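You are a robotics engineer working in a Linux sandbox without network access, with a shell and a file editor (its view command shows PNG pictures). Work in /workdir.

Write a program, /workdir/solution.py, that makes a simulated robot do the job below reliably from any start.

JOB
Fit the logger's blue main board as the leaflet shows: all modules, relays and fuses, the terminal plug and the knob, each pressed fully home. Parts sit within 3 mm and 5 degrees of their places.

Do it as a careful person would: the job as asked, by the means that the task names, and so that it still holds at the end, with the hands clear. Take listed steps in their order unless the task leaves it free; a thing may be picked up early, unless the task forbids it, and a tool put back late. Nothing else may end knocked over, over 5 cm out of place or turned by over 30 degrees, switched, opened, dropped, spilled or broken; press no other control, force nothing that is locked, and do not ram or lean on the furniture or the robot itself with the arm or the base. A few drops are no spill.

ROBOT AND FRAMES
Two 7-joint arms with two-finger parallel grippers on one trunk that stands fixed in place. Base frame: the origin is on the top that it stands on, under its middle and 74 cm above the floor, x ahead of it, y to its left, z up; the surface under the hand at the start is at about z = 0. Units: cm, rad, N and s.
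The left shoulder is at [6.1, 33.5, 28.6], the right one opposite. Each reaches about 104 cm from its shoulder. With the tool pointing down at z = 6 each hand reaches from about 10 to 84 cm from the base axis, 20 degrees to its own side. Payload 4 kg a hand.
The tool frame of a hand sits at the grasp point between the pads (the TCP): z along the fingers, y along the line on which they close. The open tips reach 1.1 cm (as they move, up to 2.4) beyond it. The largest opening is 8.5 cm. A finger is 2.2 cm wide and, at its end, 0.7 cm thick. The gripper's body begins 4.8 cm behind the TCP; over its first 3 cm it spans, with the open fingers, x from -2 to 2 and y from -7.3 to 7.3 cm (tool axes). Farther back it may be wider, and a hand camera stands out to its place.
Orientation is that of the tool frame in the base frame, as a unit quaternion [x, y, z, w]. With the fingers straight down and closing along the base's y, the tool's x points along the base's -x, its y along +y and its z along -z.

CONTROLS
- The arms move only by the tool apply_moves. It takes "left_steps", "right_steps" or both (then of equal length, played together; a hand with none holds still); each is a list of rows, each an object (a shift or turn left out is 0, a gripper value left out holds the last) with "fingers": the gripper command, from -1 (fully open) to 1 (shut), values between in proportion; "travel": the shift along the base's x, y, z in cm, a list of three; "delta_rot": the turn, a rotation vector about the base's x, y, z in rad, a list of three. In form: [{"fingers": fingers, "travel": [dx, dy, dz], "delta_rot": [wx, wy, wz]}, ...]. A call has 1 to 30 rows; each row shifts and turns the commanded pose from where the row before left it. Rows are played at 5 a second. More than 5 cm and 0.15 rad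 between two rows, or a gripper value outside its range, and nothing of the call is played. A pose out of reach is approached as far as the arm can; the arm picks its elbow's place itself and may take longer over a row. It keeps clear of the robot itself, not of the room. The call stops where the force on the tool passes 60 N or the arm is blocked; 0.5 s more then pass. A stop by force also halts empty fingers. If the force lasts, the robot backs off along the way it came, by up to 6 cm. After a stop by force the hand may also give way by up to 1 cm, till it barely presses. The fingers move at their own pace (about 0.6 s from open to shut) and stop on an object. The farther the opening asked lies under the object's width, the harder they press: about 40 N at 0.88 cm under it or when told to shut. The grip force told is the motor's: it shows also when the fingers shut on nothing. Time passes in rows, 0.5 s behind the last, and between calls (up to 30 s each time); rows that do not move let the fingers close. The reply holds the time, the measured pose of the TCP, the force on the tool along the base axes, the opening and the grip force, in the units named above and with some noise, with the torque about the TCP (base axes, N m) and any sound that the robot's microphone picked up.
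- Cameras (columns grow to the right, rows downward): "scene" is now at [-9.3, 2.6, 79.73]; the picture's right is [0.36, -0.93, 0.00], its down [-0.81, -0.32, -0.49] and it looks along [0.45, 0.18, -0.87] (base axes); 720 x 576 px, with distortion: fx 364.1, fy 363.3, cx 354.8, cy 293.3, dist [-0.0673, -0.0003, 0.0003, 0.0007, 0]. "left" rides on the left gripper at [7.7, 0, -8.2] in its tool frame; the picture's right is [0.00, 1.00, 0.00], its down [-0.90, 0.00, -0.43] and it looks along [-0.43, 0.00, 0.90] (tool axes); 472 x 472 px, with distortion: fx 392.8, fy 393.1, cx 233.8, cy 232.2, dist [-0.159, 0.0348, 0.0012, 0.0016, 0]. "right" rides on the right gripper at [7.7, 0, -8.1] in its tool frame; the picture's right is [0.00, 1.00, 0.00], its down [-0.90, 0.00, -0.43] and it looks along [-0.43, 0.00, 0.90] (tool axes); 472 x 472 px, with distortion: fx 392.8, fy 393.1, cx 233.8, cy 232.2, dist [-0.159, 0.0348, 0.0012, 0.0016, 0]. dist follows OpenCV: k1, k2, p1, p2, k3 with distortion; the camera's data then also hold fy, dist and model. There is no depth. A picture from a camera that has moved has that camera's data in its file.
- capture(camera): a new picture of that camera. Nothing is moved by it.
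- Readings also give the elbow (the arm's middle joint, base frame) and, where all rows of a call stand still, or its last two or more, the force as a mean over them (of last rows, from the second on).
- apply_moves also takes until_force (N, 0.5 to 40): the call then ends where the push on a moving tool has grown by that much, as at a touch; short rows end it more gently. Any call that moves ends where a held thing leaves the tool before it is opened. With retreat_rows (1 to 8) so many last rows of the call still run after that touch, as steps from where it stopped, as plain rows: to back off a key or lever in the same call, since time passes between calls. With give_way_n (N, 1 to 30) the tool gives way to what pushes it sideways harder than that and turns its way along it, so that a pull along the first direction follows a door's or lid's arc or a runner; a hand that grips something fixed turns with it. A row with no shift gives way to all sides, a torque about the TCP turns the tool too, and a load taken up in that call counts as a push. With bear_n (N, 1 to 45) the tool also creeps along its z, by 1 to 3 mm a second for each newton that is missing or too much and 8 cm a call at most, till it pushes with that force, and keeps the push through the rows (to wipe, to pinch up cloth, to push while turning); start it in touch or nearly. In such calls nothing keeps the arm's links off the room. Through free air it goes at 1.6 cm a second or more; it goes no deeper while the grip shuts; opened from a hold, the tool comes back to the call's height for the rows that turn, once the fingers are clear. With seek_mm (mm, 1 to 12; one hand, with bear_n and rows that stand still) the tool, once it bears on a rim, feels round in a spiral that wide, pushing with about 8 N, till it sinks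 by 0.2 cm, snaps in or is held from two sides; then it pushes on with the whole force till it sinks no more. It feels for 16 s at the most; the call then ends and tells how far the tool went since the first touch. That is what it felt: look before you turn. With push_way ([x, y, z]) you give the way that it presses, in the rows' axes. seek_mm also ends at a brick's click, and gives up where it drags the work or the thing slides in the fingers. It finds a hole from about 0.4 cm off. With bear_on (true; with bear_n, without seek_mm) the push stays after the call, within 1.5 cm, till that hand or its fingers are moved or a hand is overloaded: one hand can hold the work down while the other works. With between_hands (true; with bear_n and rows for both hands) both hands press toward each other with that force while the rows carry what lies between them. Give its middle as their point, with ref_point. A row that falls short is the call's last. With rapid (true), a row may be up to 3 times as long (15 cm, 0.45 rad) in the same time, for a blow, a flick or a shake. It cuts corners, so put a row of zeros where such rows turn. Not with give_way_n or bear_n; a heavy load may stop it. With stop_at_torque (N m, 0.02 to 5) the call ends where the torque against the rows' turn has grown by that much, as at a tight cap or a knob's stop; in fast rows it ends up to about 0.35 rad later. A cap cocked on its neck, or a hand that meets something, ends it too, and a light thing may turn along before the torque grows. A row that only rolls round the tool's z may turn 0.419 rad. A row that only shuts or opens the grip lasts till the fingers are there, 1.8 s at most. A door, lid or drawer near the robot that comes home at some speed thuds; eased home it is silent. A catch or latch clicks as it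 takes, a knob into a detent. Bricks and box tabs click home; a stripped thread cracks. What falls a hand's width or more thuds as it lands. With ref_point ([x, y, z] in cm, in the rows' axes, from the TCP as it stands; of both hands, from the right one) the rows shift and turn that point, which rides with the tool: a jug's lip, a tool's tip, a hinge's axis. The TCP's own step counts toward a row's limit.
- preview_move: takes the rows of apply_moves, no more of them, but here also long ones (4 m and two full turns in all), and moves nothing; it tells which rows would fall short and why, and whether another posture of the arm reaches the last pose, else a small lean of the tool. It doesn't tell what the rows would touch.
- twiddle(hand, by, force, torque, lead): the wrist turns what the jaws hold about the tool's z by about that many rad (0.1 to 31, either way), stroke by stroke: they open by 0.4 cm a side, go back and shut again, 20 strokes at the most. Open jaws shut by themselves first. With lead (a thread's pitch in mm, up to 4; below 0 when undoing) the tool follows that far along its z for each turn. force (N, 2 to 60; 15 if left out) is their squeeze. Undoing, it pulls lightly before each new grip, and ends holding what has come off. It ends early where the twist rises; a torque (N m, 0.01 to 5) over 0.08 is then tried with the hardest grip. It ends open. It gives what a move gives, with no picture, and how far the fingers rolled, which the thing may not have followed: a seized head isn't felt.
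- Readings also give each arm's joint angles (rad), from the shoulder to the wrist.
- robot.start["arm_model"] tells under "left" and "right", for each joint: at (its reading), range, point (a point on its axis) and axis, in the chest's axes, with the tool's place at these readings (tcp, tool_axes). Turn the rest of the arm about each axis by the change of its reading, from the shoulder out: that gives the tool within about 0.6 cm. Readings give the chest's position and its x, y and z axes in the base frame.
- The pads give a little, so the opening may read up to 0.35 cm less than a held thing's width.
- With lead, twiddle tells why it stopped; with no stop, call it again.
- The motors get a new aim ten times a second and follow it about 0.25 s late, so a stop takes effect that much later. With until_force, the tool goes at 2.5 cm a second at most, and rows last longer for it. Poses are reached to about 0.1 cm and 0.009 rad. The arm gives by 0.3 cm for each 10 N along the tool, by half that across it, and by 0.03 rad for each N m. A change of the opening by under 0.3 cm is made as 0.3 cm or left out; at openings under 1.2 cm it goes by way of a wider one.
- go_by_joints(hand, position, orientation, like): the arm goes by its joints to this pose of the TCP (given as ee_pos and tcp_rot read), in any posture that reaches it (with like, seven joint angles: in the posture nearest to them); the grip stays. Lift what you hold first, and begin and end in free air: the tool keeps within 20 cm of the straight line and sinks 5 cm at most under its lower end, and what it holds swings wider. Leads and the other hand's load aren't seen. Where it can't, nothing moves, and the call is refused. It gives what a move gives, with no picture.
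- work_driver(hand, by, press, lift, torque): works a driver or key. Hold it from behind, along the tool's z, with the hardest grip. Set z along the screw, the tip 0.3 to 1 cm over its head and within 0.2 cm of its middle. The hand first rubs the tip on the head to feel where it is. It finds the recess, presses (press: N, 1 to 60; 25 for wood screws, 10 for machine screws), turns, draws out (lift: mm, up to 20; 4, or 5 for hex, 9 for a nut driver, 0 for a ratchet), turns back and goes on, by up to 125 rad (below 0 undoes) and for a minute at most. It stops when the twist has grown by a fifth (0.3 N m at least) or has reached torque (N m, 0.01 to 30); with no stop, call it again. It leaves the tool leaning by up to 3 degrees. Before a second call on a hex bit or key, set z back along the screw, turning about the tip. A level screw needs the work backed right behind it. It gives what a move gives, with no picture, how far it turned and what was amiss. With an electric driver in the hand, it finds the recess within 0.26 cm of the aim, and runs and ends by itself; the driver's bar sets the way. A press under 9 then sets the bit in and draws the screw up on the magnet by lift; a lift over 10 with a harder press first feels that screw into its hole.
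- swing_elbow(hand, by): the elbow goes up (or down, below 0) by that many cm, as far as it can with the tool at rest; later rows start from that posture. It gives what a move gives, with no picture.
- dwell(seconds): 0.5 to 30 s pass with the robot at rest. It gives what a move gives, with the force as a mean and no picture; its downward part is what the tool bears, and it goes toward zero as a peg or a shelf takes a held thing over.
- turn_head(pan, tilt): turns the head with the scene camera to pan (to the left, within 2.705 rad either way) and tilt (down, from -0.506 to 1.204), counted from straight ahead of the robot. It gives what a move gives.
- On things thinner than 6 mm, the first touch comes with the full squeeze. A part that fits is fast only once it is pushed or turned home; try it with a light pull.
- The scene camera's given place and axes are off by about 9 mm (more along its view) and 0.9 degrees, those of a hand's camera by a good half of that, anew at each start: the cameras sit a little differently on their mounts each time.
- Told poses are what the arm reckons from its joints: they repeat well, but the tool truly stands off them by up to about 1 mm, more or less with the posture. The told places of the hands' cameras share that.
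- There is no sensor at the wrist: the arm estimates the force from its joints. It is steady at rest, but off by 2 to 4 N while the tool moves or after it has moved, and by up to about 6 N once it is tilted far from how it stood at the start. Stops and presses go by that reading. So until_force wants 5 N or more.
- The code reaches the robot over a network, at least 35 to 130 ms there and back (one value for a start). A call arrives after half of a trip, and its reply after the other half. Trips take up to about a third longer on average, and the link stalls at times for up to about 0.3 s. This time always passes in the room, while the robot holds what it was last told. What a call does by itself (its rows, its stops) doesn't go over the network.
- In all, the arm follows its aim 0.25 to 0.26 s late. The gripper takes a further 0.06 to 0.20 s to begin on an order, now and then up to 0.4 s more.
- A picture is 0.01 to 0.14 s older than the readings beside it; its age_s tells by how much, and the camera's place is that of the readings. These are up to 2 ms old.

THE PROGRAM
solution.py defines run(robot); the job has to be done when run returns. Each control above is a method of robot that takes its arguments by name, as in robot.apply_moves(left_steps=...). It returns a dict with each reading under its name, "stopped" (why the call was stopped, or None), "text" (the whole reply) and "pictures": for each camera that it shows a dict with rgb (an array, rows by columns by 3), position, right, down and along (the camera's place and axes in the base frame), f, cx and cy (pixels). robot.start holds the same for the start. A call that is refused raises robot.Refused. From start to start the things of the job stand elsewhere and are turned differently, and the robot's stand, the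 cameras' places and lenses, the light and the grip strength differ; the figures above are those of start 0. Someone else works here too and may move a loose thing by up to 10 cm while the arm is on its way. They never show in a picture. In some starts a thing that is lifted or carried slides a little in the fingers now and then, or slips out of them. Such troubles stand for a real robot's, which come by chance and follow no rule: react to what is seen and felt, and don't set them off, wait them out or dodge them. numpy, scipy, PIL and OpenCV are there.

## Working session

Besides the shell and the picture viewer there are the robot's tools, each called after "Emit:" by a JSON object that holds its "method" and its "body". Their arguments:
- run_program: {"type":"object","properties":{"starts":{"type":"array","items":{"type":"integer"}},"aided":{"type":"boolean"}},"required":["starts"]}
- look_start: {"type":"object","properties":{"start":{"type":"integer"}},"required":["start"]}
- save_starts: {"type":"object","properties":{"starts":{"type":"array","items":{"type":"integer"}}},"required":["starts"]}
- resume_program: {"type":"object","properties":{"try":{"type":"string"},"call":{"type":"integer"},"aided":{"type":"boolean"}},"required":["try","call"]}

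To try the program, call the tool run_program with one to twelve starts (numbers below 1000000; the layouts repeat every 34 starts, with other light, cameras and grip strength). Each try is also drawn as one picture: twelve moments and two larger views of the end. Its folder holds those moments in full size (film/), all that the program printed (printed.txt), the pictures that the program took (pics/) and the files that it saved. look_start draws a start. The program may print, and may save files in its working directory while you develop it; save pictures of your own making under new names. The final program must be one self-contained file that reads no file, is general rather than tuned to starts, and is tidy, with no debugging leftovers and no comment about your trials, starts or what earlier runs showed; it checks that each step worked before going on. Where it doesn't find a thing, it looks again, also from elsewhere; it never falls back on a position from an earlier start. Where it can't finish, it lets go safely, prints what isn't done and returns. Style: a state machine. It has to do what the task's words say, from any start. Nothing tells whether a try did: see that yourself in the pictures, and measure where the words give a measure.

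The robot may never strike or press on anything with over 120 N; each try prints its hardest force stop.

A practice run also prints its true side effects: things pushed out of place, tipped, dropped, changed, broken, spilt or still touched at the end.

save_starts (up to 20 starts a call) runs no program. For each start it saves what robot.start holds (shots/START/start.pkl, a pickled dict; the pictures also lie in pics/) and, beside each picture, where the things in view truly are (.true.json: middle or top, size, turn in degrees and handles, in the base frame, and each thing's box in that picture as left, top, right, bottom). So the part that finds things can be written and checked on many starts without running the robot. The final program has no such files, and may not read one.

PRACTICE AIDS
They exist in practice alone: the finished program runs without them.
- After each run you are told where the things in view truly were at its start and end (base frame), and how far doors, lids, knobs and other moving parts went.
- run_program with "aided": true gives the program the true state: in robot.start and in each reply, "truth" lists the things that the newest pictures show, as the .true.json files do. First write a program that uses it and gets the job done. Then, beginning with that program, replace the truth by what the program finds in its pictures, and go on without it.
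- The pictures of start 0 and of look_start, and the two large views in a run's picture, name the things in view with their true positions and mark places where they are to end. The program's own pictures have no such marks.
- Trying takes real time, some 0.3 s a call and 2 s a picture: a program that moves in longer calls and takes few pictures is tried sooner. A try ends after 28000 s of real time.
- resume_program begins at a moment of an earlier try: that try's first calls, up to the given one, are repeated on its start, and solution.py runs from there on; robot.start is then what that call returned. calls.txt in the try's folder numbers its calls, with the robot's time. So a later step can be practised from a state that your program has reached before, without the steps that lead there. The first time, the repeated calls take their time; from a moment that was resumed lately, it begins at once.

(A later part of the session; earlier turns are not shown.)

```bash
cd /workdir && cat src/30_vision.py src/35_search.py
```

```text
# ---------------------------------------------------------------------------- pictures and edge fitting

class Picture:
    """A picture with its camera; blind (boxes) and limbs (balls) hide what lies behind them."""

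    def __init__(self, data, mount=np.eye(4), gain=None, blind=Boxes(), limbs=()):
        axes = Rotation.from_matrix(np.array([data["right"], data["down"], data["along"]]).T).as_matrix()
        self.told = pose(axes, data["position"])
        self.pose = self.told @ mount
        self.focal = np.array([data["f"], data.get("fy", data["f"])])
        self.centre = np.array([data["cx"], data["cy"]])
        self.lens = np.array(data.get("dist", np.zeros(5)), float)
        self.blind, self.limbs = blind, limbs
        rgb = np.asarray(data["rgb"], np.float32)
        self.size = np.array(rgb.shape[1::-1])
        self.gain = self.balance(rgb, gain)
        self.rgb = rgb * self.gain
        self.smooth = cv2.GaussianBlur(self.rgb, (0, 0), 0.6)

    @staticmethod
    def balance(rgb, before):
        """Gains that give the mat its standard colour."""
        small = cv2.resize(rgb, None, fx=0.25, fy=0.25, interpolation=cv2.INTER_AREA).reshape(-1, 3) + 1
        green_red, green_blue = small[:, 1] / small[:, 0], small[:, 1] / small[:, 2]
        mat = (green_red > 1.15) & (green_red < 2.0) & (green_blue > 1.1) & (green_blue < 2.0) & (small[:, 1] > 35)
        if before is not None and mat.mean() < 0.12:
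            return before
        return PALETTE[0] / np.median(small[mat] if mat.any() else small, axis=0)

    def behind(self, *boxes):
        """The same picture with more of it hidden."""
        other = copy.copy(self)
        other.blind = Boxes.join([self.blind, *boxes])
        return other

    @property
    def eye(self):
        return self.pose[:3, 3]

    def project(self, points):
        local = (points - self.eye) @ self.pose[:3, :3]
        x, y = np.moveaxis(local[..., :2] / np.maximum(local[..., 2:], 0.5), -1, 0).clip(-1.5, 1.5)
        k1, k2, p1, p2, k3 = self.lens
        r = x * x + y * y
        radial = 1 + r * (k1 + r * (k2 + r * k3))
        bent = np.stack([x * radial + 2 * p1 * x * y + p2 * (r + 2 * x * x),
                         y * radial + 2 * p2 * x * y + p1 * (r + 2 * y * y)], -1)
        return np.where(local[..., 2:] > 0.5, bent * self.focal + self.centre, -1e3)

    def rays(self, pixels):
        bent = ((np.reshape(pixels, (-1, 1, 2)) - self.centre) / self.focal).astype(np.float64)
        if not len(bent):
            return np.empty((0, 3))
        flat = cv2.undistortPointsIter(bent, np.eye(3), self.lens, None, None, (cv2.TERM_CRITERIA_COUNT, 12, 0))
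        return np.c_[flat[:, 0], np.ones(len(flat))] @ self.pose[:3, :3].T

    def on_plane(self, pixels, height=0.0):
        rays = self.rays(pixels)
        return self.eye + rays * ((height - self.eye[2]) / np.minimum(rays[:, 2:], -1e-3))

    def inside(self, pixels, border=0):
        return ((pixels >= border) & (pixels <= self.size - 1 - border)).all(-1)

    def scale(self, point):
        """Pixels per cm at a point."""
        return self.focal[0] / np.linalg.norm(point - self.eye)

    def shows(self, points, border=4):
        points = np.reshape(points, (-1, 3))
        hidden = self.blind.entry(self.eye, points - self.eye).min(1, initial=np.inf) < 1
        return self.inside(self.project(points), border) & ~hidden

    def sample(self, pixels, image=None):
        """Values at a two-dimensional array of pixel places."""
        return cv2.remap(self.smooth if image is None else image, pixels.astype(np.float32), None,
                         cv2.INTER_CUBIC, borderMode=cv2.BORDER_REPLICATE)


def first_hits(boxes, eye, rays):
    """The box that each ray meets first (-1 for none) and the normal of the face there."""
    entry = boxes.entry(eye, rays)
    index = entry.argmin(1)
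    depth = entry[np.arange(len(rays)), index]
    hit = np.isfinite(depth)
    spot = eye + rays * np.where(hit, depth, 0)[:, None] - boxes.middle[index]
    local = np.einsum("ni,nij->nj", spot, boxes.axes[index])
    face = (np.abs(local) - boxes.half[index]).argmax(1)
    rows = np.arange(len(rays))
    normal = boxes.axes[index, :, face] * np.sign(local[rows, face])[:, None]
    return np.where(hit, index, -1), normal


def shaded(model, index, normal, backdrop):
    """The colours of a model's faces under light from above; index -1 stands for the backdrop."""
    paints = np.r_[model.paints, PAINTS.index(backdrop or "mat")]
    return PALETTE[paints[index]] * np.where(index < 0, 1, 0.5 + 0.5 * normal[:, 2].clip(-0.3, 1))[:, None]


@dataclass
class Edges:
    """Edge points of a model, and how far across each the picture shows its edge."""
    points: np.ndarray
    slope: np.ndarray
    offset: np.ndarray
    weight: np.ndarray
    index: np.ndarray


def measure_edges(picture, model, place, reach, backdrop="mat"):
    """Looks for the model's visible edges within reach (pixels) of where its place puts them."""
    points = carry(place, model.points)
    boxes = model.boxes.moved(place)
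    index = np.nonzero(picture.shows(points, reach + 3))[0]
    index = index[boxes.grown(-0.003).entry(picture.eye, points[index] - picture.eye).min(1) > 1]
    points = points[index]
    pixels = picture.project(points)
    jacobian = (picture.project(points[:, None] + 0.01 * np.eye(3)) - pixels[:, None]) / 0.01
    along = np.einsum("ni,nij->nj", model.ways[index] @ place[:3, :3].T, jacobian)
    keep = np.linalg.norm(along, axis=1) > 0.3 * picture.scale(carry(place, model.middle))
    along = unit(along)
    across = along[:, ::-1] * (1, -1)

    (box_a, normal_a), (box_b, normal_b) = (first_hits(boxes, picture.eye, picture.rays(pixels + side * across))
                                            for side in (-1.0, 1.0))
    expected = shaded(model, box_b, normal_b, backdrop) - shaded(model, box_a, normal_a, backdrop)
    outline = (box_a < 0) != (box_b < 0)
    contrast = np.linalg.norm(expected, axis=1) > 30
    keep &= contrast | outline | ((box_a >= 0) & ((normal_a * normal_b).sum(1) < 0.6))
    if not keep.any():
        return Edges(np.empty((0, 3)), np.empty((0, 3)), np.empty(0), np.empty(0), index[keep])
    known = (contrast & ~(outline & (backdrop is None)))[keep]
    pixels = pixels + model.shifts[index, None] * across
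    pixels, along, across, expected = pixels[keep], along[keep], across[keep], unit(expected[keep])

    steps = np.arange(-reach - 1, reach + 1.01, 0.5)
    line = pixels[:, None] + steps[:, None] * across[:, None]
    profile = sum(picture.sample(line + shift * along[:, None]) for shift in (-1.0, 0.0, 1.0)) / 3
    change = profile[:, 2:] - profile[:, :-2]
    size = np.linalg.norm(change, axis=2)
    agreement = np.einsum("nsc,nc->ns", change, expected) / np.maximum(size, 1e-3)
    liking = np.where(known[:, None], np.clip(0.45 + agreement, 0.05, 1), 0.8)
    merit = np.minimum(size, 12 + 0.15 * size) * liking * np.exp(-(steps[1:-1] / reach) ** 2)
    peaks = (size[:, 1:-1] >= size[:, :-2]) & (size[:, 1:-1] > size[:, 2:])
    best = np.where(peaks, merit[:, 1:-1], 0).argmax(1) + 1
    rows = np.arange(len(best))
    before, top, after = (size[rows, best + k] for k in (-1, 0, 1))
    offset = steps[best + 1] + 0.25 * (after - before) / np.maximum(2 * top - before - after, 1e-3)
    weight = peaks[rows, best - 1] * np.clip((top - 2.5) / 8, 0, 1) * liking[rows, best]
    weight *= np.where(contrast[keep] | outline[keep], 1, 0.4)
    slope = np.einsum("nij,nj->ni", jacobian[keep], across)
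    return Edges(points[keep], slope, np.where(weight > 0, offset, 0), weight, index[keep])


@dataclass
class Fit:
    """A fitted pose; support is the share of the looked-for edge points that lie on an edge."""
    place: np.ndarray
    information: np.ndarray
    support: float
    count: int


def looseness(frame, shifts, turns):
    """The information matrix of a pose known to within these shifts and turns along a frame's axes."""
    axes = np.kron(np.eye(2), frame[:3, :3])
    return axes @ np.diag(np.r_[shifts, turns] ** -2.0) @ axes.T


def fit_pose(pictures, model, place, prior, reaches=(5, 3, 2, 2), backdrop="mat", anchor=None):
    """Moves a model onto its edges in the pictures; prior ties it to the anchor (else to where it began)."""
    anchor = place if anchor is None else anchor
    for reach in reaches:
        middle = carry(place, model.middle)
        found = [measure_edges(picture, model, place, reach, backdrop) for picture in pictures]
        points, slope, offset, weight = (np.concatenate([getattr(edges, name) for edges in found])
                                         for name in ("points", "slope", "offset", "weight"))
        rows = np.c_[slope, np.cross(points - middle, slope)]
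        strayed, step = difference(place, anchor, middle), np.zeros(6)
        for width in reach * np.array([1.0, 0.6, 0.35, 0.25, 0.25]):
            trust = weight / (1 + ((offset - rows @ step) / width) ** 2) ** 2
            information = rows.T @ (rows * trust[:, None])
            step = np.linalg.solve(information + prior, rows.T @ (offset * trust) - prior @ strayed)
        place = nudge(step, middle) @ place
    on_edge = (np.abs(offset - rows @ step) < 0.8) & (weight > 0.1)
    return Fit(place, information, on_edge.sum() / max(len(on_edge), 1), int(on_edge.sum()))


def calibrate(pictures, fits, board, board_prior):
    """The mount of a camera and the pose of the board that agree best with its fits in the pictures."""
    mount, anchor = np.eye(4), board
    mount_prior = looseness(np.eye(4), (0.8, 0.8, 1.5), (0.015, 0.015, 0.015))
    arm_noise = np.diag(np.r_[0.05, 0.05, 0.05, 0.002, 0.002, 0.002] ** 2)
    middle = carry(board, BOARD.middle)
    for _ in range(3):
        normal = np.block([[mount_prior, np.zeros((6, 6))], [np.zeros((6, 6)), board_prior]])
        pull = normal @ np.r_[difference(np.eye(4), mount), difference(anchor, board, middle)]
        for picture, fit in zip(pictures, fits):
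            camera = picture.told @ mount
            rows = np.c_[np.kron(np.eye(2), camera[:3, :3]), -np.eye(6)]
            rows[:3, 3:6] = np.cross(camera[:3, :3].T, middle - camera[:3, 3]).T
            weight = np.linalg.inv(np.linalg.inv(fit.information + np.eye(6)) + arm_noise)
            normal += rows.T @ weight @ rows
            pull += rows.T @ weight @ difference(board, camera @ inverse(picture.pose) @ fit.place, middle)
        step = np.linalg.solve(normal, pull)
        mount, board = mount @ nudge(step[:6]), nudge(step[6:], middle) @ board
    return mount, board
# ---------------------------------------------------------------------------- finding things by colour and shape

CODE_LOW, CODE_STEP, CODE_SHAPE = np.array([-1.7, -1.9, 2.0]), np.array([0.045, 0.045, 0.125]), (84, 80, 32)
TELLING = 3.0
BOX_RIM = np.array([p for p in itertools.product((-1, -0.5, 0, 0.5, 1), repeat=3) if np.sum(np.abs(p) == 1) >= 2])


def colour_codes(rgb):
    """Cells of a table over two hues and the brightness."""
    red, green, blue = np.moveaxis(np.maximum(rgb, 0) + 8, -1, 0)
    place = np.log(np.stack([red / green, blue / green, (red + green + blue) / 3], -1))
    cells = np.rint((place - CODE_LOW) / CODE_STEP).astype(int)
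    return np.ravel_multi_index(tuple(np.moveaxis(cells, -1, 0)), CODE_SHAPE, mode="clip")


@lru_cache(None)
def misfit_table(paint):
    """How badly each colour suits a paint that may lie in shade, catch light from the mat or shine."""
    if PAINTS[paint] == "mat":
        looks = [(0.5, 1.5, [0], [0], 0.0), (0.25, 2.0, [0, 6], [0, 0.5], 0.7), (0.04, 0.25, [0], [0, 0.5, 1], 2.0)]
    else:
        brightest = 2.3 if PAINTS[paint] == "steel" else 1.35
        looks = [(0.3, brightest, [0, 5, 10], [0, 0.5], 0.0), (0.1, 2.3, [0, 10, 20, 35], [0, 0.5, 1], 1.5)]
    mirrored = PALETTE[PAINTS.index("board")] if PAINTS[paint] == "mirror" else PALETTE[paint]
    colours = np.unique(np.linspace(PALETTE[paint], mirrored, 20), axis=0)
    table = np.full(CODE_SHAPE, 6.0, np.float32)
    for darkest, brightest, hazes, tints, rarity in looks:
        free = np.ones(CODE_SHAPE, bool)
        shades = np.geomspace(darkest, brightest, 60)[:, None, None] * colours
        for haze, tint in itertools.product(hazes, tints):
            free.flat[colour_codes(shades * (1 - tint * np.array([0.16, 0, 0.18])) + haze)] = False
        table = np.minimum(table, 0.5 * distance_transform_edt(free, 0.5) ** 2 + rarity)
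    return table.astype(np.float32).ravel()


def paint_boxes(image, picture, boxes, values):
    """Draws boxes in their order."""
    rims = boxes.middle[:, None] + (BOX_RIM * boxes.half[:, None]) @ boxes.axes.transpose(0, 2, 1)
    for pixels, value in zip(picture.project(rims), np.broadcast_to(values, len(boxes))):
        pixels = pixels[pixels[:, 0] > -999]
        if len(pixels) > 2:
            cv2.fillConvexPoly(image, cv2.convexHull(np.rint(pixels * 8).astype(np.int32)), int(value), shift=3)


def paint_balls(image, picture, balls, value):
    for ball in balls:
        way = ball[:3] - picture.eye
        if np.linalg.norm(way) > 1.05 * ball[3] and unit(way) @ picture.pose[:3, 2] > 0.2:
            ring = np.array([level(angle) for angle in np.arange(12) * np.pi / 6]) @ lifting(unit(way))
            pixels = picture.project(ball[:3] + ring * ball[3] * 1.1)
            cv2.fillConvexPoly(image, cv2.convexHull(np.rint(pixels[pixels[:, 0] > -999]).astype(np.int32)), value)


def lookup(picture, image, points):
    """An image's values where points show in the picture, and 0 for points outside it."""
    pixels = np.rint(picture.project(points)).astype(int)
    column, row = np.moveaxis(np.clip(pixels, 0, picture.size - 1), -1, 0)
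    return image[row, column] * picture.inside(pixels)


def widened(mask, pixels):
    return cv2.dilate(mask.astype(np.uint8), np.ones((2 * int(pixels) + 1,) * 2, np.uint8)) > 0


class Evidence:
    """Pixel by pixel, how much better a paint explains a picture than the mat and the known things do."""

    def __init__(self, picture, seen, known=()):
        self.picture, self.seen, self.codes, self.maps = picture, seen, colour_codes(picture.smooth), {}
        labels = np.zeros(seen.shape, np.uint8)
        if known:
            boxes = Boxes.join(thing.kind.model.boxes.moved(thing.place) for thing in known)
            paints = np.concatenate([thing.kind.model.paints for thing in known])
            order = np.argsort(boxes.corners()[:, :, 2].max(1), kind="stable")
            paint_boxes(labels, picture, boxes[order], paints[order])
        self.backdrop = np.full(seen.shape, 6.0, np.float32)
        for paint in np.unique(labels):
            there = widened(labels == paint, 2 + 0.15 * picture.scale(picture.on_plane(picture.centre)[0]))
            self.backdrop[there] = np.minimum(self.backdrop[there], misfit_table(paint)[self.codes[there]])
        self.strange = np.clip(self.backdrop - 2.5, 0, TELLING) * seen

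    def of(self, paint):
        if paint not in self.maps:
            self.maps[paint] = np.clip(self.backdrop - misfit_table(paint)[self.codes], -TELLING, TELLING) * self.seen
        return self.maps[paint]

    def of_any(self, paints):
        return np.max([self.of(paint) for paint in paints], axis=0).clip(0)

    def seeds(self, kind, height, count, least=0.5):
        """Where the colours of a kind gather: points at a height."""
        picture = self.picture
        blur = 0.3 * kind.model.radius * picture.scale(picture.on_plane(picture.centre, height)[0])
        heat = cv2.GaussianBlur(self.of_any(kind.telling), (0, 0), max(blur, 1.0))
        for _ in range(count):
            _, top, _, pixel = cv2.minMaxLoc(heat)
            if top < least:
                return
            cv2.circle(heat, pixel, int(3.5 * blur) + 2, 0, -1)
            yield picture.on_plane(np.array(pixel, float), height)[0]

    def judge(self, kind, place):
        """The evidence that a thing at this place explains (cm2), and how well it fills its outline and no more."""
        model, picture = kind.model, self.picture
        middle = carry(place, model.middle)
        scale = picture.scale(middle)
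        reach = 1.3 * (model.radius + 0.7) * scale
        step = max(1, int(reach / 45))
        steps = np.arange(-reach, reach, step)
        pixels = np.rint(picture.project(middle) + np.stack(np.meshgrid(steps, steps), -1)).astype(int)
        entry = model.boxes.moved(place).entry(picture.eye, picture.rays(pixels))
        inside = np.isfinite(entry.min(1)).reshape(pixels.shape[:2])
        paints = model.paints[entry.argmin(1)].reshape(inside.shape)
        at = tuple(np.moveaxis(np.clip(pixels, 0, picture.size - 1)[..., ::-1], -1, 0))
        seen = picture.inside(pixels) & self.seen[at]
        if not (inside & seen).any():
            return Verdict(0.0, -1.0, 0.0)
        gain = sum(self.of(paint)[at][inside & seen & (paints == paint)].sum() for paint in np.unique(model.paints))
        ring = widened(inside, 0.6 * scale / step + 2) & ~widened(inside, 0.15 * scale / step + 1)
        spill = np.where(seen, self.strange[at], 0.5)[ring].mean()
        return Verdict(gain * (step / scale) ** 2, (gain / (inside & seen).sum() - 2 * spill) / TELLING,
                       seen[inside].mean())


@dataclass
class Verdict:
    gain: float
    quality: float
    in_view: float


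class Patch:
    """The evidence round a point on a coarse grid, against which a model is tried in many rotations."""

    def __init__(self, evidence, model, point, cells, slack):
        self.picture, self.model, self.point = evidence.picture, model, point
        self.step = max(1.0, model.radius * self.picture.scale(point) / cells)
        self.centre, self.paints = self.picture.project(point), np.unique(model.paints)
        self.rays = self.picture.rays(self.grid(int(1.25 * cells)))
        self.shifts = self.grid(slack).reshape(-1, 2)
        area, side = self.grid(int(1.25 * cells) + slack).astype(np.float32), 2 * int(1.25 * cells) + 1
        maps = np.stack([cv2.remap(cv2.blur(evidence.of(paint), (int(self.step / 2) * 2 + 1,) * 2), area, None,
                                   cv2.INTER_LINEAR) for paint in self.paints], -1)
        self.windows = np.lib.stride_tricks.sliding_window_view(maps, (side, side), (0, 1)).reshape(len(self.shifts), -1)

    def grid(self, count):
        steps = np.arange(-count, count + 1) * self.step
        return self.centre + np.stack(np.meshgrid(steps, steps), -1)

    def match(self, rotations):
        """For each rotation the best score and the ray on which the model's middle then lies."""
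        stencils = []
        for rotation in rotations:
            entry = self.model.boxes.moved(self.model.placed(rotation, self.point)).entry(self.picture.eye, self.rays)
            paints = np.where(np.isfinite(entry.min(1)), self.model.paints[entry.argmin(1)], -1)
            stencils.append((paints == self.paints[:, None]).ravel())
        scores = np.array(stencils, np.float32) @ self.windows.T * (self.step / self.picture.scale(self.point)) ** 2
        return scores.max(1), unit(self.picture.rays(self.shifts[scores.argmax(1)]))


def crossing(eyes, rays):
    """The point nearest to several lines of sight."""
    across = np.eye(3) - rays[:, :, None] * rays[:, None]
    return np.linalg.solve(across.sum(0), np.einsum("nij,nj->i", across, eyes))


def guesses(views, model, ups, point, count):
    """Likely poses near a point: lying on the table if there is one view, anywhere if there are more."""
    eyes = np.array([view.picture.eye for view in views])

    def best(patches, rotations):
        scores, rays = zip(*(patch.match(rotations) for patch in patches))
        scores, rays = np.sum(scores, 0), np.array(rays)
        for index in np.argsort(-scores):
            if len(views) > 1:
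                yield model.placed(rotations[index], crossing(eyes, rays[:, index]))
            else:
                height, ray = carry(model.laid(rotations[index], 0, 0), model.middle)[2], rays[0, index]
                yield model.laid(rotations[index], *(eyes[0] + ray * (height - eyes[0, 2]) / ray[2])[:2])

    rotations = [turn(EZ * yaw) @ lifting(up) for up in ups for yaw in np.arange(20) * np.pi / 10]
    chosen = []
    for place in best([Patch(view, model, point, 11, 9) for view in views], rotations):
        if all(np.trace(place[:3, :3] @ other[:3, :3].T) < 2.7 for other in chosen):
            chosen.append(place)
        if len(chosen) == count:
            break
    axes = np.eye(3) if len(views) > 1 else [EZ]
    for place in chosen:
        for angle in (0.13, 0.08, 0.04) if len(views) > 1 else (0.11, 0.04):
            patches = [Patch(view, model, carry(place, model.middle), 18, 4) for view in views]
            place = next(best(patches, [turn(np.dot(signs, axes) * angle) @ place[:3, :3]
                                        for signs in itertools.product((0, -1, 1), repeat=len(axes))]))
        yield place


ON_TABLE = looseness(np.eye(4), (0.5, 0.5, 0.01), (0.001, 0.001, 0.2))
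ANYWHERE = looseness(np.eye(4), (0.4, 0.4, 0.4), (0.2, 0.2, 0.2))
ALL_SIDES = np.array([level(2.4 * k) * np.sqrt(1 - z * z) + z * EZ for k, z in enumerate(np.linspace(-0.98, 0.98, 50))])


@dataclass
class Sighting:
    kind: Kind
    fit: Fit
    gain: float
    quality: float

    @property
    def place(self):
        return self.fit.place

    @property
    def merit(self):
        return self.gain * (0.5 + self.fit.support)

    @property
    def score(self):
        """How well colours and edges agree with the model, up to 1."""
        return min((self.quality + self.fit.support) / 2, self.quality + 0.25)


def examine(views, kind, place, prior, reach=0.25, backdrop="mat"):
    """Fits a kind of thing near a place and judges the outcome."""
    pictures = [view.picture for view in views]
    widest = max(3.0, reach * pictures[0].scale(place[:3, 3]))
    fit = fit_pose(pictures, kind.model, place, prior, (widest, 0.6 * widest + 0.8, 2.5, 2), backdrop)
    verdicts = [view.judge(kind, fit.place) for view in views]
    whole = max(verdict.in_view for verdict in verdicts) > 0.6
    quality = np.average([verdict.quality for verdict in verdicts], weights=[v.in_view + 1e-6 for v in verdicts])
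    return Sighting(kind, fit, sum(verdict.gain for verdict in verdicts), quality if whole else -1.0)


def search(views, kind, point, prior, reach=0.25):
    """The best sighting of a kind near a point, resting on the table (one view) or in any pose (more views)."""
    ups, count = (kind.sides, 4) if len(views) == 1 else ([*kind.sides, *ALL_SIDES], 6)
    found = [examine(views, kind, place, prior, reach) for place in guesses(views, kind.model, ups, point, count)]
    return max(found, key=lambda seen: seen.merit)


def fit_gripped(picture, model, tool, place):
    """Fits a part that the pads have just closed on; returns its pose and the model as this picture shows it."""
    prior = looseness(tool, (0.03, 0.1, 0.03), (0.02, 0.003, 0.02))
    prior[2, 2] += 0.02 ** -2
    fit = fit_pose([picture], model, place, prior, (7, 5, 3, 2), None)
    return fit, model.as_seen(measure_edges(picture, model, fit.place, 3, None))


def fit_held(picture, model, tool, place):
    """Follows a part between the pads: where it was, unless the picture agrees clearly better with a slide."""
    def fit(start, spread, swing, reaches):
        return fit_pose([picture], model, start, looseness(tool, (spread, 0.1, spread), (0.01, swing, 0.01)), reaches, None)

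    near = fit(place, 0.015, 0.003, (5, 3, 2))
    if near.support > 0.85 or len(model.points) < 40:
        return near
    middle = carry(place, model.middle)
    across = np.cross(unit(middle - picture.eye), tool[:3, 1])
    starts = [nudge(np.r_[across * shift, tool[:3, 1] * swing], middle) @ place
              for shift in np.linspace(-0.8, 0.8, 9) for swing in (-0.15, 0, 0.15)]
    rough = sorted((fit(start, 0.2, 0.05, (5, 3)) for start in starts), key=lambda found: -found.count)
    far = max((fit(found.place, 0.2, 0.05, (3, 2, 2)) for found in rough[:4]), key=lambda found: found.count)
    return far if far.support > max(near.support + 0.15, 0.55) and far.count > near.count else near


def differing(model, places, eye, cells=48):
    """Points round a model, the area that each stands for, and the paints seen there for each of its places."""
    middle = carry(places[0], model.middle)
    steps = np.linspace(-model.radius, model.radius, cells)
    points = middle + np.stack(np.meshgrid(steps, steps, [0]), -1).reshape(-1, 3) @ lifting(unit(eye - middle))
    entries = [model.boxes.moved(place).entry(eye, points - eye) for place in places]
    paints = [np.where(np.isfinite(entry.min(1)), model.paints[entry.argmin(1)], -1) for entry in entries]
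    return points, (steps[1] - steps[0]) ** 2, paints


def telling_apart(kind, place, eye):
    """How different a thing and its double look from a point."""
    _, area, (own, other) = differing(kind.model, (place, place @ kind.double), eye)
    return area * np.linalg.norm(PALETTE[own.clip(0)] - PALETTE[other.clip(0)], axis=1).clip(0, 120).sum() / 120


def preference(view, kind, place):
    """How much better a view's colours suit a place than its double, where the two differ (cm2)."""
    picture = view.picture
    points, area, paints = differing(kind.model, (place, place @ kind.double), picture.eye, 120)
    telling = (paints[0] != paints[1]) & lookup(picture, view.seen, points) & picture.shows(points)
    codes, backdrop = (lookup(picture, image, points[telling]) for image in (view.codes, view.backdrop))
    misfits = [np.array([misfit_table(paint)[code] if paint >= 0 else behind
                         for paint, code, behind in zip(shown[telling], codes, backdrop)]) for shown in paints]
    return area * np.clip(misfits[1] - misfits[0], -TELLING, TELLING).sum()


def solder_preference(view, kind, place):
    """The same for the upright display, from the lengths of its two rows of solder dots."""
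    picture, (spacing, long, short), total = view.picture, KEYS["display"], 0.0
    along = np.arange(-3.3, 3.3, 0.04)
    zones = [np.abs(along) < short / 2 - 0.1, np.abs(np.abs(along) - (long + short) / 4) < (long - short) / 4 - 0.12,
             np.abs(along) > long / 2 + 0.25]
    for side in (1, -1):
        points = carry(place, [[(x, side * spacing + y, CARD_TOP + 0.03) for x in along] for y in (0, -0.07, 0.07)])
        free = kind.model.boxes.moved(place).entry(picture.eye, points[0] - picture.eye).min(1) > 1
        if (free & picture.shows(points[0])).mean() > 0.95:
            red = picture.sample(picture.project(points))[..., 0].max(0)
            dotted, doubtful, bare = (red[zone].mean() for zone in zones)
            total += side * np.clip(doubtful - (dotted + bare) / 2, -abs(dotted - bare), abs(dotted - bare)) / 6
    return total


def lead_over_double(views, kind, place, double):
    """How much better the views suit a fitted place than its double, which is fitted too; 1 is a clear lead."""
    judge = solder_preference if kind is KINDS["display"] and place[2, 2] > 0.8 else preference
    return sum(judge(view, kind, place) - judge(view, kind, double) for view in views) / 2
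```

```bash
cd /workdir && cat src/45_room.py src/50_world.py
```

```text
# ---------------------------------------------------------------------------- the room, from the head camera

CELLS = np.stack(np.meshgrid(np.arange(-60.0, 131), np.arange(-115.0, 116), [0.0], indexing="ij"), -1)[:, :, 0]
LEAFLET_FACE = pose(turn(EX * 0.95), (0, -9.65, 0))
LEAFLET = Boxes.of([(-21, 21, 0, 33, -17, 0)]).moved(LEAFLET_FACE)


def mat_mask(picture):
    return misfit_table(PAINTS.index("mat"))[colour_codes(picture.smooth)] < 1.8


class Table:
    """The rectangle of the mat."""

    def __init__(self, pictures):
        self.pictures = pictures
        mat = np.any([lookup(picture, mat_mask(picture), CELLS) for picture in pictures], axis=0)
        mat = cv2.morphologyEx(mat.astype(np.uint8), cv2.MORPH_OPEN, np.ones((3, 3), np.uint8))
        _, labels, stats, _ = cv2.connectedComponentsWithStats(mat)
        mat = (mat > 0) & (stats[labels, cv2.CC_STAT_AREA] > 120)
        (x, y), size, angle = cv2.minAreaRect(CELLS[mat][:, :2].astype(np.float32))
        self.place, self.half = flat_pose(x, y, np.radians(angle)), np.array(size) / 2 + 0.5

    def inset(self, points):
        """How far inside the table's edges points lie."""
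        return (self.half - np.abs(carry(inverse(self.place), points)[..., :2])).min(-1)

    def mask(self, picture, border):
        """The pixels that show the table top."""
        steps = np.stack(np.meshgrid(*(np.arange(2, size, 4.0) for size in picture.size)), -1)
        inset = self.inset(picture.on_plane(steps)).reshape(steps.shape[:2])
        return cv2.resize(inset.clip(-20, 20), tuple(picture.size.tolist())) > border

    def walls(self, leaflet):
        """Each edge counts as a wall, but for the front; a coloured top beyond an edge puts its wall farther off."""
        spans = []
        for quarter in range(4):
            frame = self.place @ flat_pose(0, 0, quarter * np.pi / 2)
            edge, length = np.roll(self.half, quarter)
            if leaflet is not None and frame[:3, 0] @ leaflet[:3, 1] < -0.7:
                continue
            beyond = carry(frame, [(edge + x, y * length, 0) for x in (10, 14, 18) for y in np.linspace(-0.9, 0.9, 20)])
            tinted = np.any([lookup(picture, np.ptp(picture.smooth, axis=2) > 0.35 * picture.smooth.max(2), beyond)
                             for picture in self.pictures], axis=0)
            edge += 20 * (tinted.mean() > 0.3)
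            spans.append(Boxes.of([(edge - 0.5, edge + 50, -200, 200, 0, 200)]).moved(frame))
        return Boxes.join(spans)


def find_leaflet(picture, seen, table, board, before=None):
    """The pose, facing the board, in which the leaflet best covers what is not mat; else the pose before."""
    cover = np.where(mat_mask(picture), -1.0, 1.0).astype(np.float32) * seen
    across, up = np.linspace(-19.5, 19.5, 9), np.linspace(1.5, 31.5, 7)
    face = carry(LEAFLET_FACE, [(x, y, 0) for x in across for y in up])

    def scores(places, gap):
        blurred = cv2.GaussianBlur(cover, (0, 0), 2.5 * gap)
        inner, outer = (carry(LEAFLET_FACE, [(x, side, 0) for x in across]
                              + [(x * (21 - side), y, 0) for x in (-1, 1) for y in up]) for side in (gap, -gap))
        points, signs = np.vstack([face, inner, outer]), np.repeat((1, 1.5, -1.5), (len(face), len(inner), len(outer)))
        placed = points @ turn(places[:, 2:] * EZ).transpose(0, 2, 1) + places[:, None] * (1, 1, 0)
        return lookup(picture, blurred, placed) @ signs

    if before is None:
        spots = CELLS[::4, ::4][table.inset(CELLS[::4, ::4]) > 6]
        spots = spots[lookup(picture, cover, spots + 13 * EZ) >= 0]
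        facing = heading((spots - board[:3, 3]).T) - np.pi / 2
        places = np.vstack([np.c_[spots[:, :2], facing + yaw] for yaw in np.linspace(-1.2, 1.2, 13)])
    else:
        old = np.array([(*before[:2, 3], heading(before[:3, 0]))])
        places = old + list(itertools.product(np.arange(-12, 13, 3), np.arange(-12, 13, 3), (-0.2, 0, 0.2)))
    steps = np.array(list(itertools.product((0, -1, 1), repeat=3))) * (1, 1, 0.05)
    for size, keep in ((2.5, 12), (2.0, 8), (1.5, 6), (1.0, 4), (1.0, 2), (0.5, 1), (0.5, 1), (0.3, 1)):
        best = places[np.argsort(-scores(places, max(size, 0.6)))[:keep]]
        places = (best[:, None] + size * steps).reshape(-1, 3)
    needed = 30 if before is None else max(30, scores(old, 1.0)[0] + 20)
    return flat_pose(*best[0]) if scores(best, 1.0)[0] > needed else before
# ---------------------------------------------------------------------------- what is where

TABLE_TOP = Boxes.of([(-200, 200, -200, 200, -20, 0)])
SURE, LIKELY = 0.58, 0.4    # scores of sightings
NEAR_BOARD = looseness(np.eye(4), (0.3, 0.3, 0.1), (0.004, 0.004, 0.02))
STILL_THERE = looseness(np.eye(4), (0.2, 0.2, 0.07), (0.001, 0.001, 0.1))
STILL_PROPPED = looseness(np.eye(4), (0.15, 0.15, 0.15), (0.01, 0.01, 0.03))


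@dataclass(eq=False)
class Station:
    """A pose in which a part rests: on the "table", "propped" up, or at a socket of the "board"."""
    place: np.ndarray
    where: str = "table"
    cost: float = 0.0
    socket: np.ndarray = None


@dataclass(eq=False)
class Thing:
    """A thing at a place; lead is how sure it is that it doesn't lie the other way round."""
    kind: Kind
    place: np.ndarray
    where: str = "table"
    checked: bool = False
    lead: float = 0.0

    @property
    def middle(self):
        return carry(self.place, self.kind.model.middle)

    @property
    def solid(self):
        return self.kind.model.solid.moved(self.place)

    def overlaps(self, other, depth):
        return self.solid.clearance(np.eye(4)[None], other.solid)[0] < -depth


def resting(kind, place):
    """The nearest pose in which a thing rests on the table, if it is near enough to be that; else None."""
    up, middle = place[2, :3], carry(place, kind.model.middle)
    side = max((twin[:3, :3] @ side for side in kind.sides for twin in kind.twins), key=lambda side: side @ up)
    laid = kind.model.laid(lifting(place[:3, :3] @ side) @ place[:3, :3], *middle[:2])
    slant, lift = np.arccos(min(side @ up, 1)), middle[2] - carry(laid, kind.model.middle)[2]
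    return laid if slant < 0.04 + 0.16 / kind.model.radius and lift < 0.45 else None


class World:
    """The room, the board with the steps that are fitted, the loose things, and where looking may pay."""

    def __init__(self):
        self.table = self.leaflet = self.board = None
        self.walls, self.felt, self.loose, self.fitted = Boxes(), Boxes(), [], set()
        self.interest = np.zeros(CELLS.shape[:2], np.float32)

    def seat(self, step):
        return self.board @ SEATS[step]

    def assembly(self):
        """The board and what is fitted on it."""
        board = [] if self.board is None else [Thing(BOARD_KIND, self.board)]
        return board + [Thing(KINDS[STEPS[step][0]], self.seat(step)) for step in sorted(self.fitted)]

    def things(self, without=None):
        return self.assembly() + [thing for thing in self.loose if thing is not without]

    def of_kind(self, kind):
        return [thing for thing in self.loose if thing.kind is kind]

    def wanted(self):
        """The kinds that should lie about, each as many times as it should."""
        return [KINDS["stand"], *(KINDS[name] for step, (name, _, _) in enumerate(STEPS) if step not in self.fitted)]

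    def missing(self):
        return [kind for kind in dict.fromkeys(self.wanted()) if len(self.of_kind(kind)) < self.wanted().count(kind)]

    def leaflet_box(self, margin):
        return Boxes() if self.leaflet is None else LEAFLET.moved(self.leaflet).grown(margin)

    def obstacles(self, without=None):
        return Boxes.join([TABLE_TOP, MAST, self.walls, self.felt, self.leaflet_box(1.0),
                           *(thing.solid for thing in self.things(without))])

    def note_obstacle(self, point):
        self.felt = Boxes.join([self.felt, Boxes.of([(-0.5, 0.5, -0.5, 0.5, 0, 0.5)]).moved(flat_pose(*point[:2], 0))])

    def goals(self, step):
        return [Station(self.seat(step) @ twin, "board", 0, SEATS[step] @ twin) for twin in KINDS[STEPS[step][0]].twins]

    def seen(self, picture, leaflet=True):
        """The pixels that show the table top or things on it."""
        hidden = np.zeros(picture.size[::-1], np.uint8)
        paint_boxes(hidden, picture, Boxes.join([picture.blind, self.leaflet_box(0.3) if leaflet else Boxes()]), 1)
        paint_balls(hidden, picture, picture.limbs, 1)
        return (hidden == 0) & self.table.mask(picture, 1.0)

    def masked(self, picture, without=None):
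        """The picture without what the known things hide."""
        return picture.behind(*(thing.solid for thing in self.things(without)))

    def evidence(self, picture, without=None):
        return Evidence(picture, self.seen(picture), self.things(without))

    def place_leaflet(self, picture, before=None):
        seen = self.seen(picture.behind(BOARD.hull.grown(0.7).moved(self.board)), leaflet=False)
        self.leaflet = find_leaflet(picture, seen, self.table, self.board, before)

    def place_board(self, picture):
        """Looks for the board all over a picture; returns the sighting if it is there."""
        evidence = Evidence(picture, self.seen(picture, leaflet=False))
        found = [search([evidence], BOARD_KIND, point, ON_TABLE) for point in evidence.seeds(BOARD_KIND, DECK, 2)]
        best = max(found, key=lambda sighting: sighting.merit, default=None)
        if best is None or best.gain < 300:
            return None
        self.board = best.place
        return best

    def note_spots(self, pictures):
        """Makes what the head camera can't explain worth a look, and in a lesser way what it can't see."""
        views = [self.evidence(picture) for picture in pictures]
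        strange = np.max([lookup(view.picture, cv2.erode(view.strange, np.ones((2, 2), np.uint8)), CELLS + 0.7 * EZ)
                          for view in views], axis=0)
        hidden = ~np.any([lookup(view.picture, view.seen, CELLS) for view in views], axis=0)
        near = np.linalg.norm(CELLS - self.board[:3, 3], axis=2) < 52
        free = Boxes.join([MAST, self.leaflet_box(0.5)]).distance(CELLS).min(1).reshape(hidden.shape) > 0
        self.interest = ((strange.clip(0, 1) * (0.1 + near) + 0.02 * hidden * near + 0.001 + 0.002 * near)
                         * free * (self.table.inset(CELLS) > 3)).astype(np.float32)

    def hint(self, point, reach, worth=0.1):
        self.interest += worth * (np.linalg.norm((CELLS - point)[..., :2], axis=2) < reach)

    def best_spot(self, least):
        """The point of the table most worth a look, unless none is worth the least."""
        worth = cv2.GaussianBlur(self.interest, (0, 0), 6) * 226
        return CELLS[np.unravel_index(worth.argmax(), worth.shape)] if worth.max() > least else None

    def tick_off(self, point, picture=None):
        self.interest[np.linalg.norm(CELLS - point, axis=2) < 9] *= 0.3
        if picture is not None:
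            inner = cv2.erode(self.seen(picture).astype(np.uint8), np.ones((41, 41), np.uint8), borderValue=0)
            self.interest[(lookup(picture, inner, CELLS) > 0) & (np.linalg.norm(CELLS - picture.eye, axis=2) < 45)] = 0

    def forget(self, thing):
        if thing in self.loose:
            self.loose.remove(thing)

    def plain(self, picture, point):
        """Whether a picture looks down on a point from near enough to judge what lies there."""
        way = picture.eye - point
        return np.linalg.norm(way) < 48 and unit(way)[2] > 0.55 and picture.shows(point, 8)[0]

    def observe(self, picture, busy=None):
        """Confirms or forgets the loose things in a picture, but for a busy one, and adds new ones."""
        bare = Evidence(picture, self.seen(picture), self.assembly())
        for thing in [thing for thing in self.loose if thing is not busy and self.plain(picture, thing.middle)]:
            if bare.judge(thing.kind, thing.place).in_view > 0.95:
                sighting = examine([bare], thing.kind, thing.place, ON_TABLE)
                if sighting.quality < 0:
                    self.forget(thing)
                    self.hint(thing.middle, 11)
                elif sighting.score > SURE and not thing.checked:
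                    thing.place = sighting.place
        evidence, board = self.evidence(picture), BOARD.hull.moved(self.board)
        found = [search([evidence], kind, point, ON_TABLE) for kind in dict.fromkeys(self.wanted())
                 for point in evidence.seeds(kind, 0.8, 3) if self.plain(picture, point) and board.distance(point) > 0]
        for sighting in sorted(found, key=lambda sighting: -sighting.merit):
            thing = Thing(sighting.kind, sighting.place)
            if sighting.score > SURE and not any(thing.overlaps(other, 0.25) for other in self.things()):
                self.loose.append(thing)

    def on_board(self, part):
        return BOARD.hull.moved(self.board).distance(part.middle)[0, 0] < 1.5

    def confirm(self, part, picture):
        """Whether a part is still in its place; the place is then made to suit this picture."""
        view = self.evidence(picture, part)
        sighting = examine([view], part.kind, part.place, STILL_THERE if part.where == "table" else STILL_PROPPED)
        if sighting.fit.support < 0.35 or view.judge(part.kind, sighting.place).quality < 0:
            return False
        part.place = sighting.place
        return True

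    def settle(self, part, step, pictures):
        """Tells what a measured part rests on."""
        part.checked, part.where, laid = True, "propped", resting(part.kind, part.place)
        if laid is not None:
            flat = Thing(part.kind, fit_pose(pictures, part.kind.model, laid, ON_TABLE, (4, 3, 2, 2)).place)
            if not any(flat.overlaps(other, 0.2) for other in self.things(part)):
                part.place, part.where = flat.place, "table"
        for station in self.goals(step):
            off = difference(part.place, station.place, station.place[:3, 3])
            if np.hypot(*off[:2]) < 0.3 and off[2] < part.kind.lead - 0.25 and np.linalg.norm(off[3:]) < 0.27:
                part.where = station.where

    def sight_board(self, picture):
        """The board's pose as a close picture shows it, or None; a board that has shifted is followed."""
        picture = picture.behind(*(thing.solid.grown(0.1) for thing in self.loose))
        model = assembled(frozenset(self.fitted))
        fit = fit_pose([picture], model, self.board, NEAR_BOARD, (7, 4, 3, 2))
        if fit.support < 0.5:
            fit = max((fit_pose([picture], model, self.board @ flat_pose(x, y, 0), NEAR_BOARD, (10, 7, 4, 3, 2))
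                       for x in (-0.6, 0, 0.6) for y in (-0.6, 0, 0.6)), key=lambda fit: fit.support)
        if fit.support < 0.42 or fit.count < 50:
            return None
        if np.abs(carry(fit.place, BOARD.low) - carry(self.board, BOARD.low))[:2].max() > 0.25:
            self.board = flattened(fit.place)
        return fit.place

    def register(self, picture):
        """Makes a close picture's camera suit the board's place; tells whether the board shows there."""
        shown = self.sight_board(picture)
        if shown is not None:
            picture.pose = self.board @ inverse(shown) @ picture.pose
        return shown is not None

    def height_over_seat(self, step, picture, part=None):
        """How far above its home a slanting picture shows a step's part in its socket, or None if it isn't there."""
        kind, seat = KINDS[STEPS[step][0]], self.seat(step)
        others = [thing for thing in self.things(part) if not np.allclose(thing.place, seat)]
        view = Evidence(picture.behind(BOARD.solid.moved(self.board).grown(-0.1), *(t.solid for t in others[1:])),
                        self.seen(picture), others)
        prior = looseness(seat, (0.02, 0.02, 0.5), (0.03, 0.03, 0.02))
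        best = max((examine([view], kind, raised(seat, share * kind.lead), prior, backdrop=None) for share in (0, 0.5, 1)),
                   key=lambda sighting: sighting.fit.support)
        there = best.fit.support > 0.5 and best.fit.count > 25 and best.gain > -0.8 * kind.model.radius ** 2
        return (best.place - seat)[2, 3] if there else None

    def measure(self, part, pictures):
        """Fits a part freely in several pictures; returns the sighting, and its lead over the part's double."""
        kind, views = part.kind, [self.evidence(picture, part) for picture in pictures]
        sighting = examine(views, kind, part.place, ANYWHERE)
        if sighting.score < 0.7:
            points = [min(view.seeds(kind, part.middle[2], 3), key=lambda point: np.linalg.norm(point - part.middle),
                          default=part.middle) for view in views]
            eyes = np.array([picture.eye for picture in pictures])
            other = search(views, kind, crossing(eyes, unit(points - eyes)), ANYWHERE)
            sighting = max(sighting, other, key=lambda sighting: sighting.merit)
        if kind.double is None:
            return sighting, np.inf
        double = examine(views, kind, sighting.place @ kind.double, ANYWHERE)
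        lead = lead_over_double(views, kind, sighting.place, double.place)
        for sign, found in ((1, sighting), (-1, double)):
            lead += sign * part.lead * (np.linalg.norm(difference(found.place, part.place)[3:]) < 0.6)
        return (sighting, lead) if lead > 0 else (double, -lead)
```

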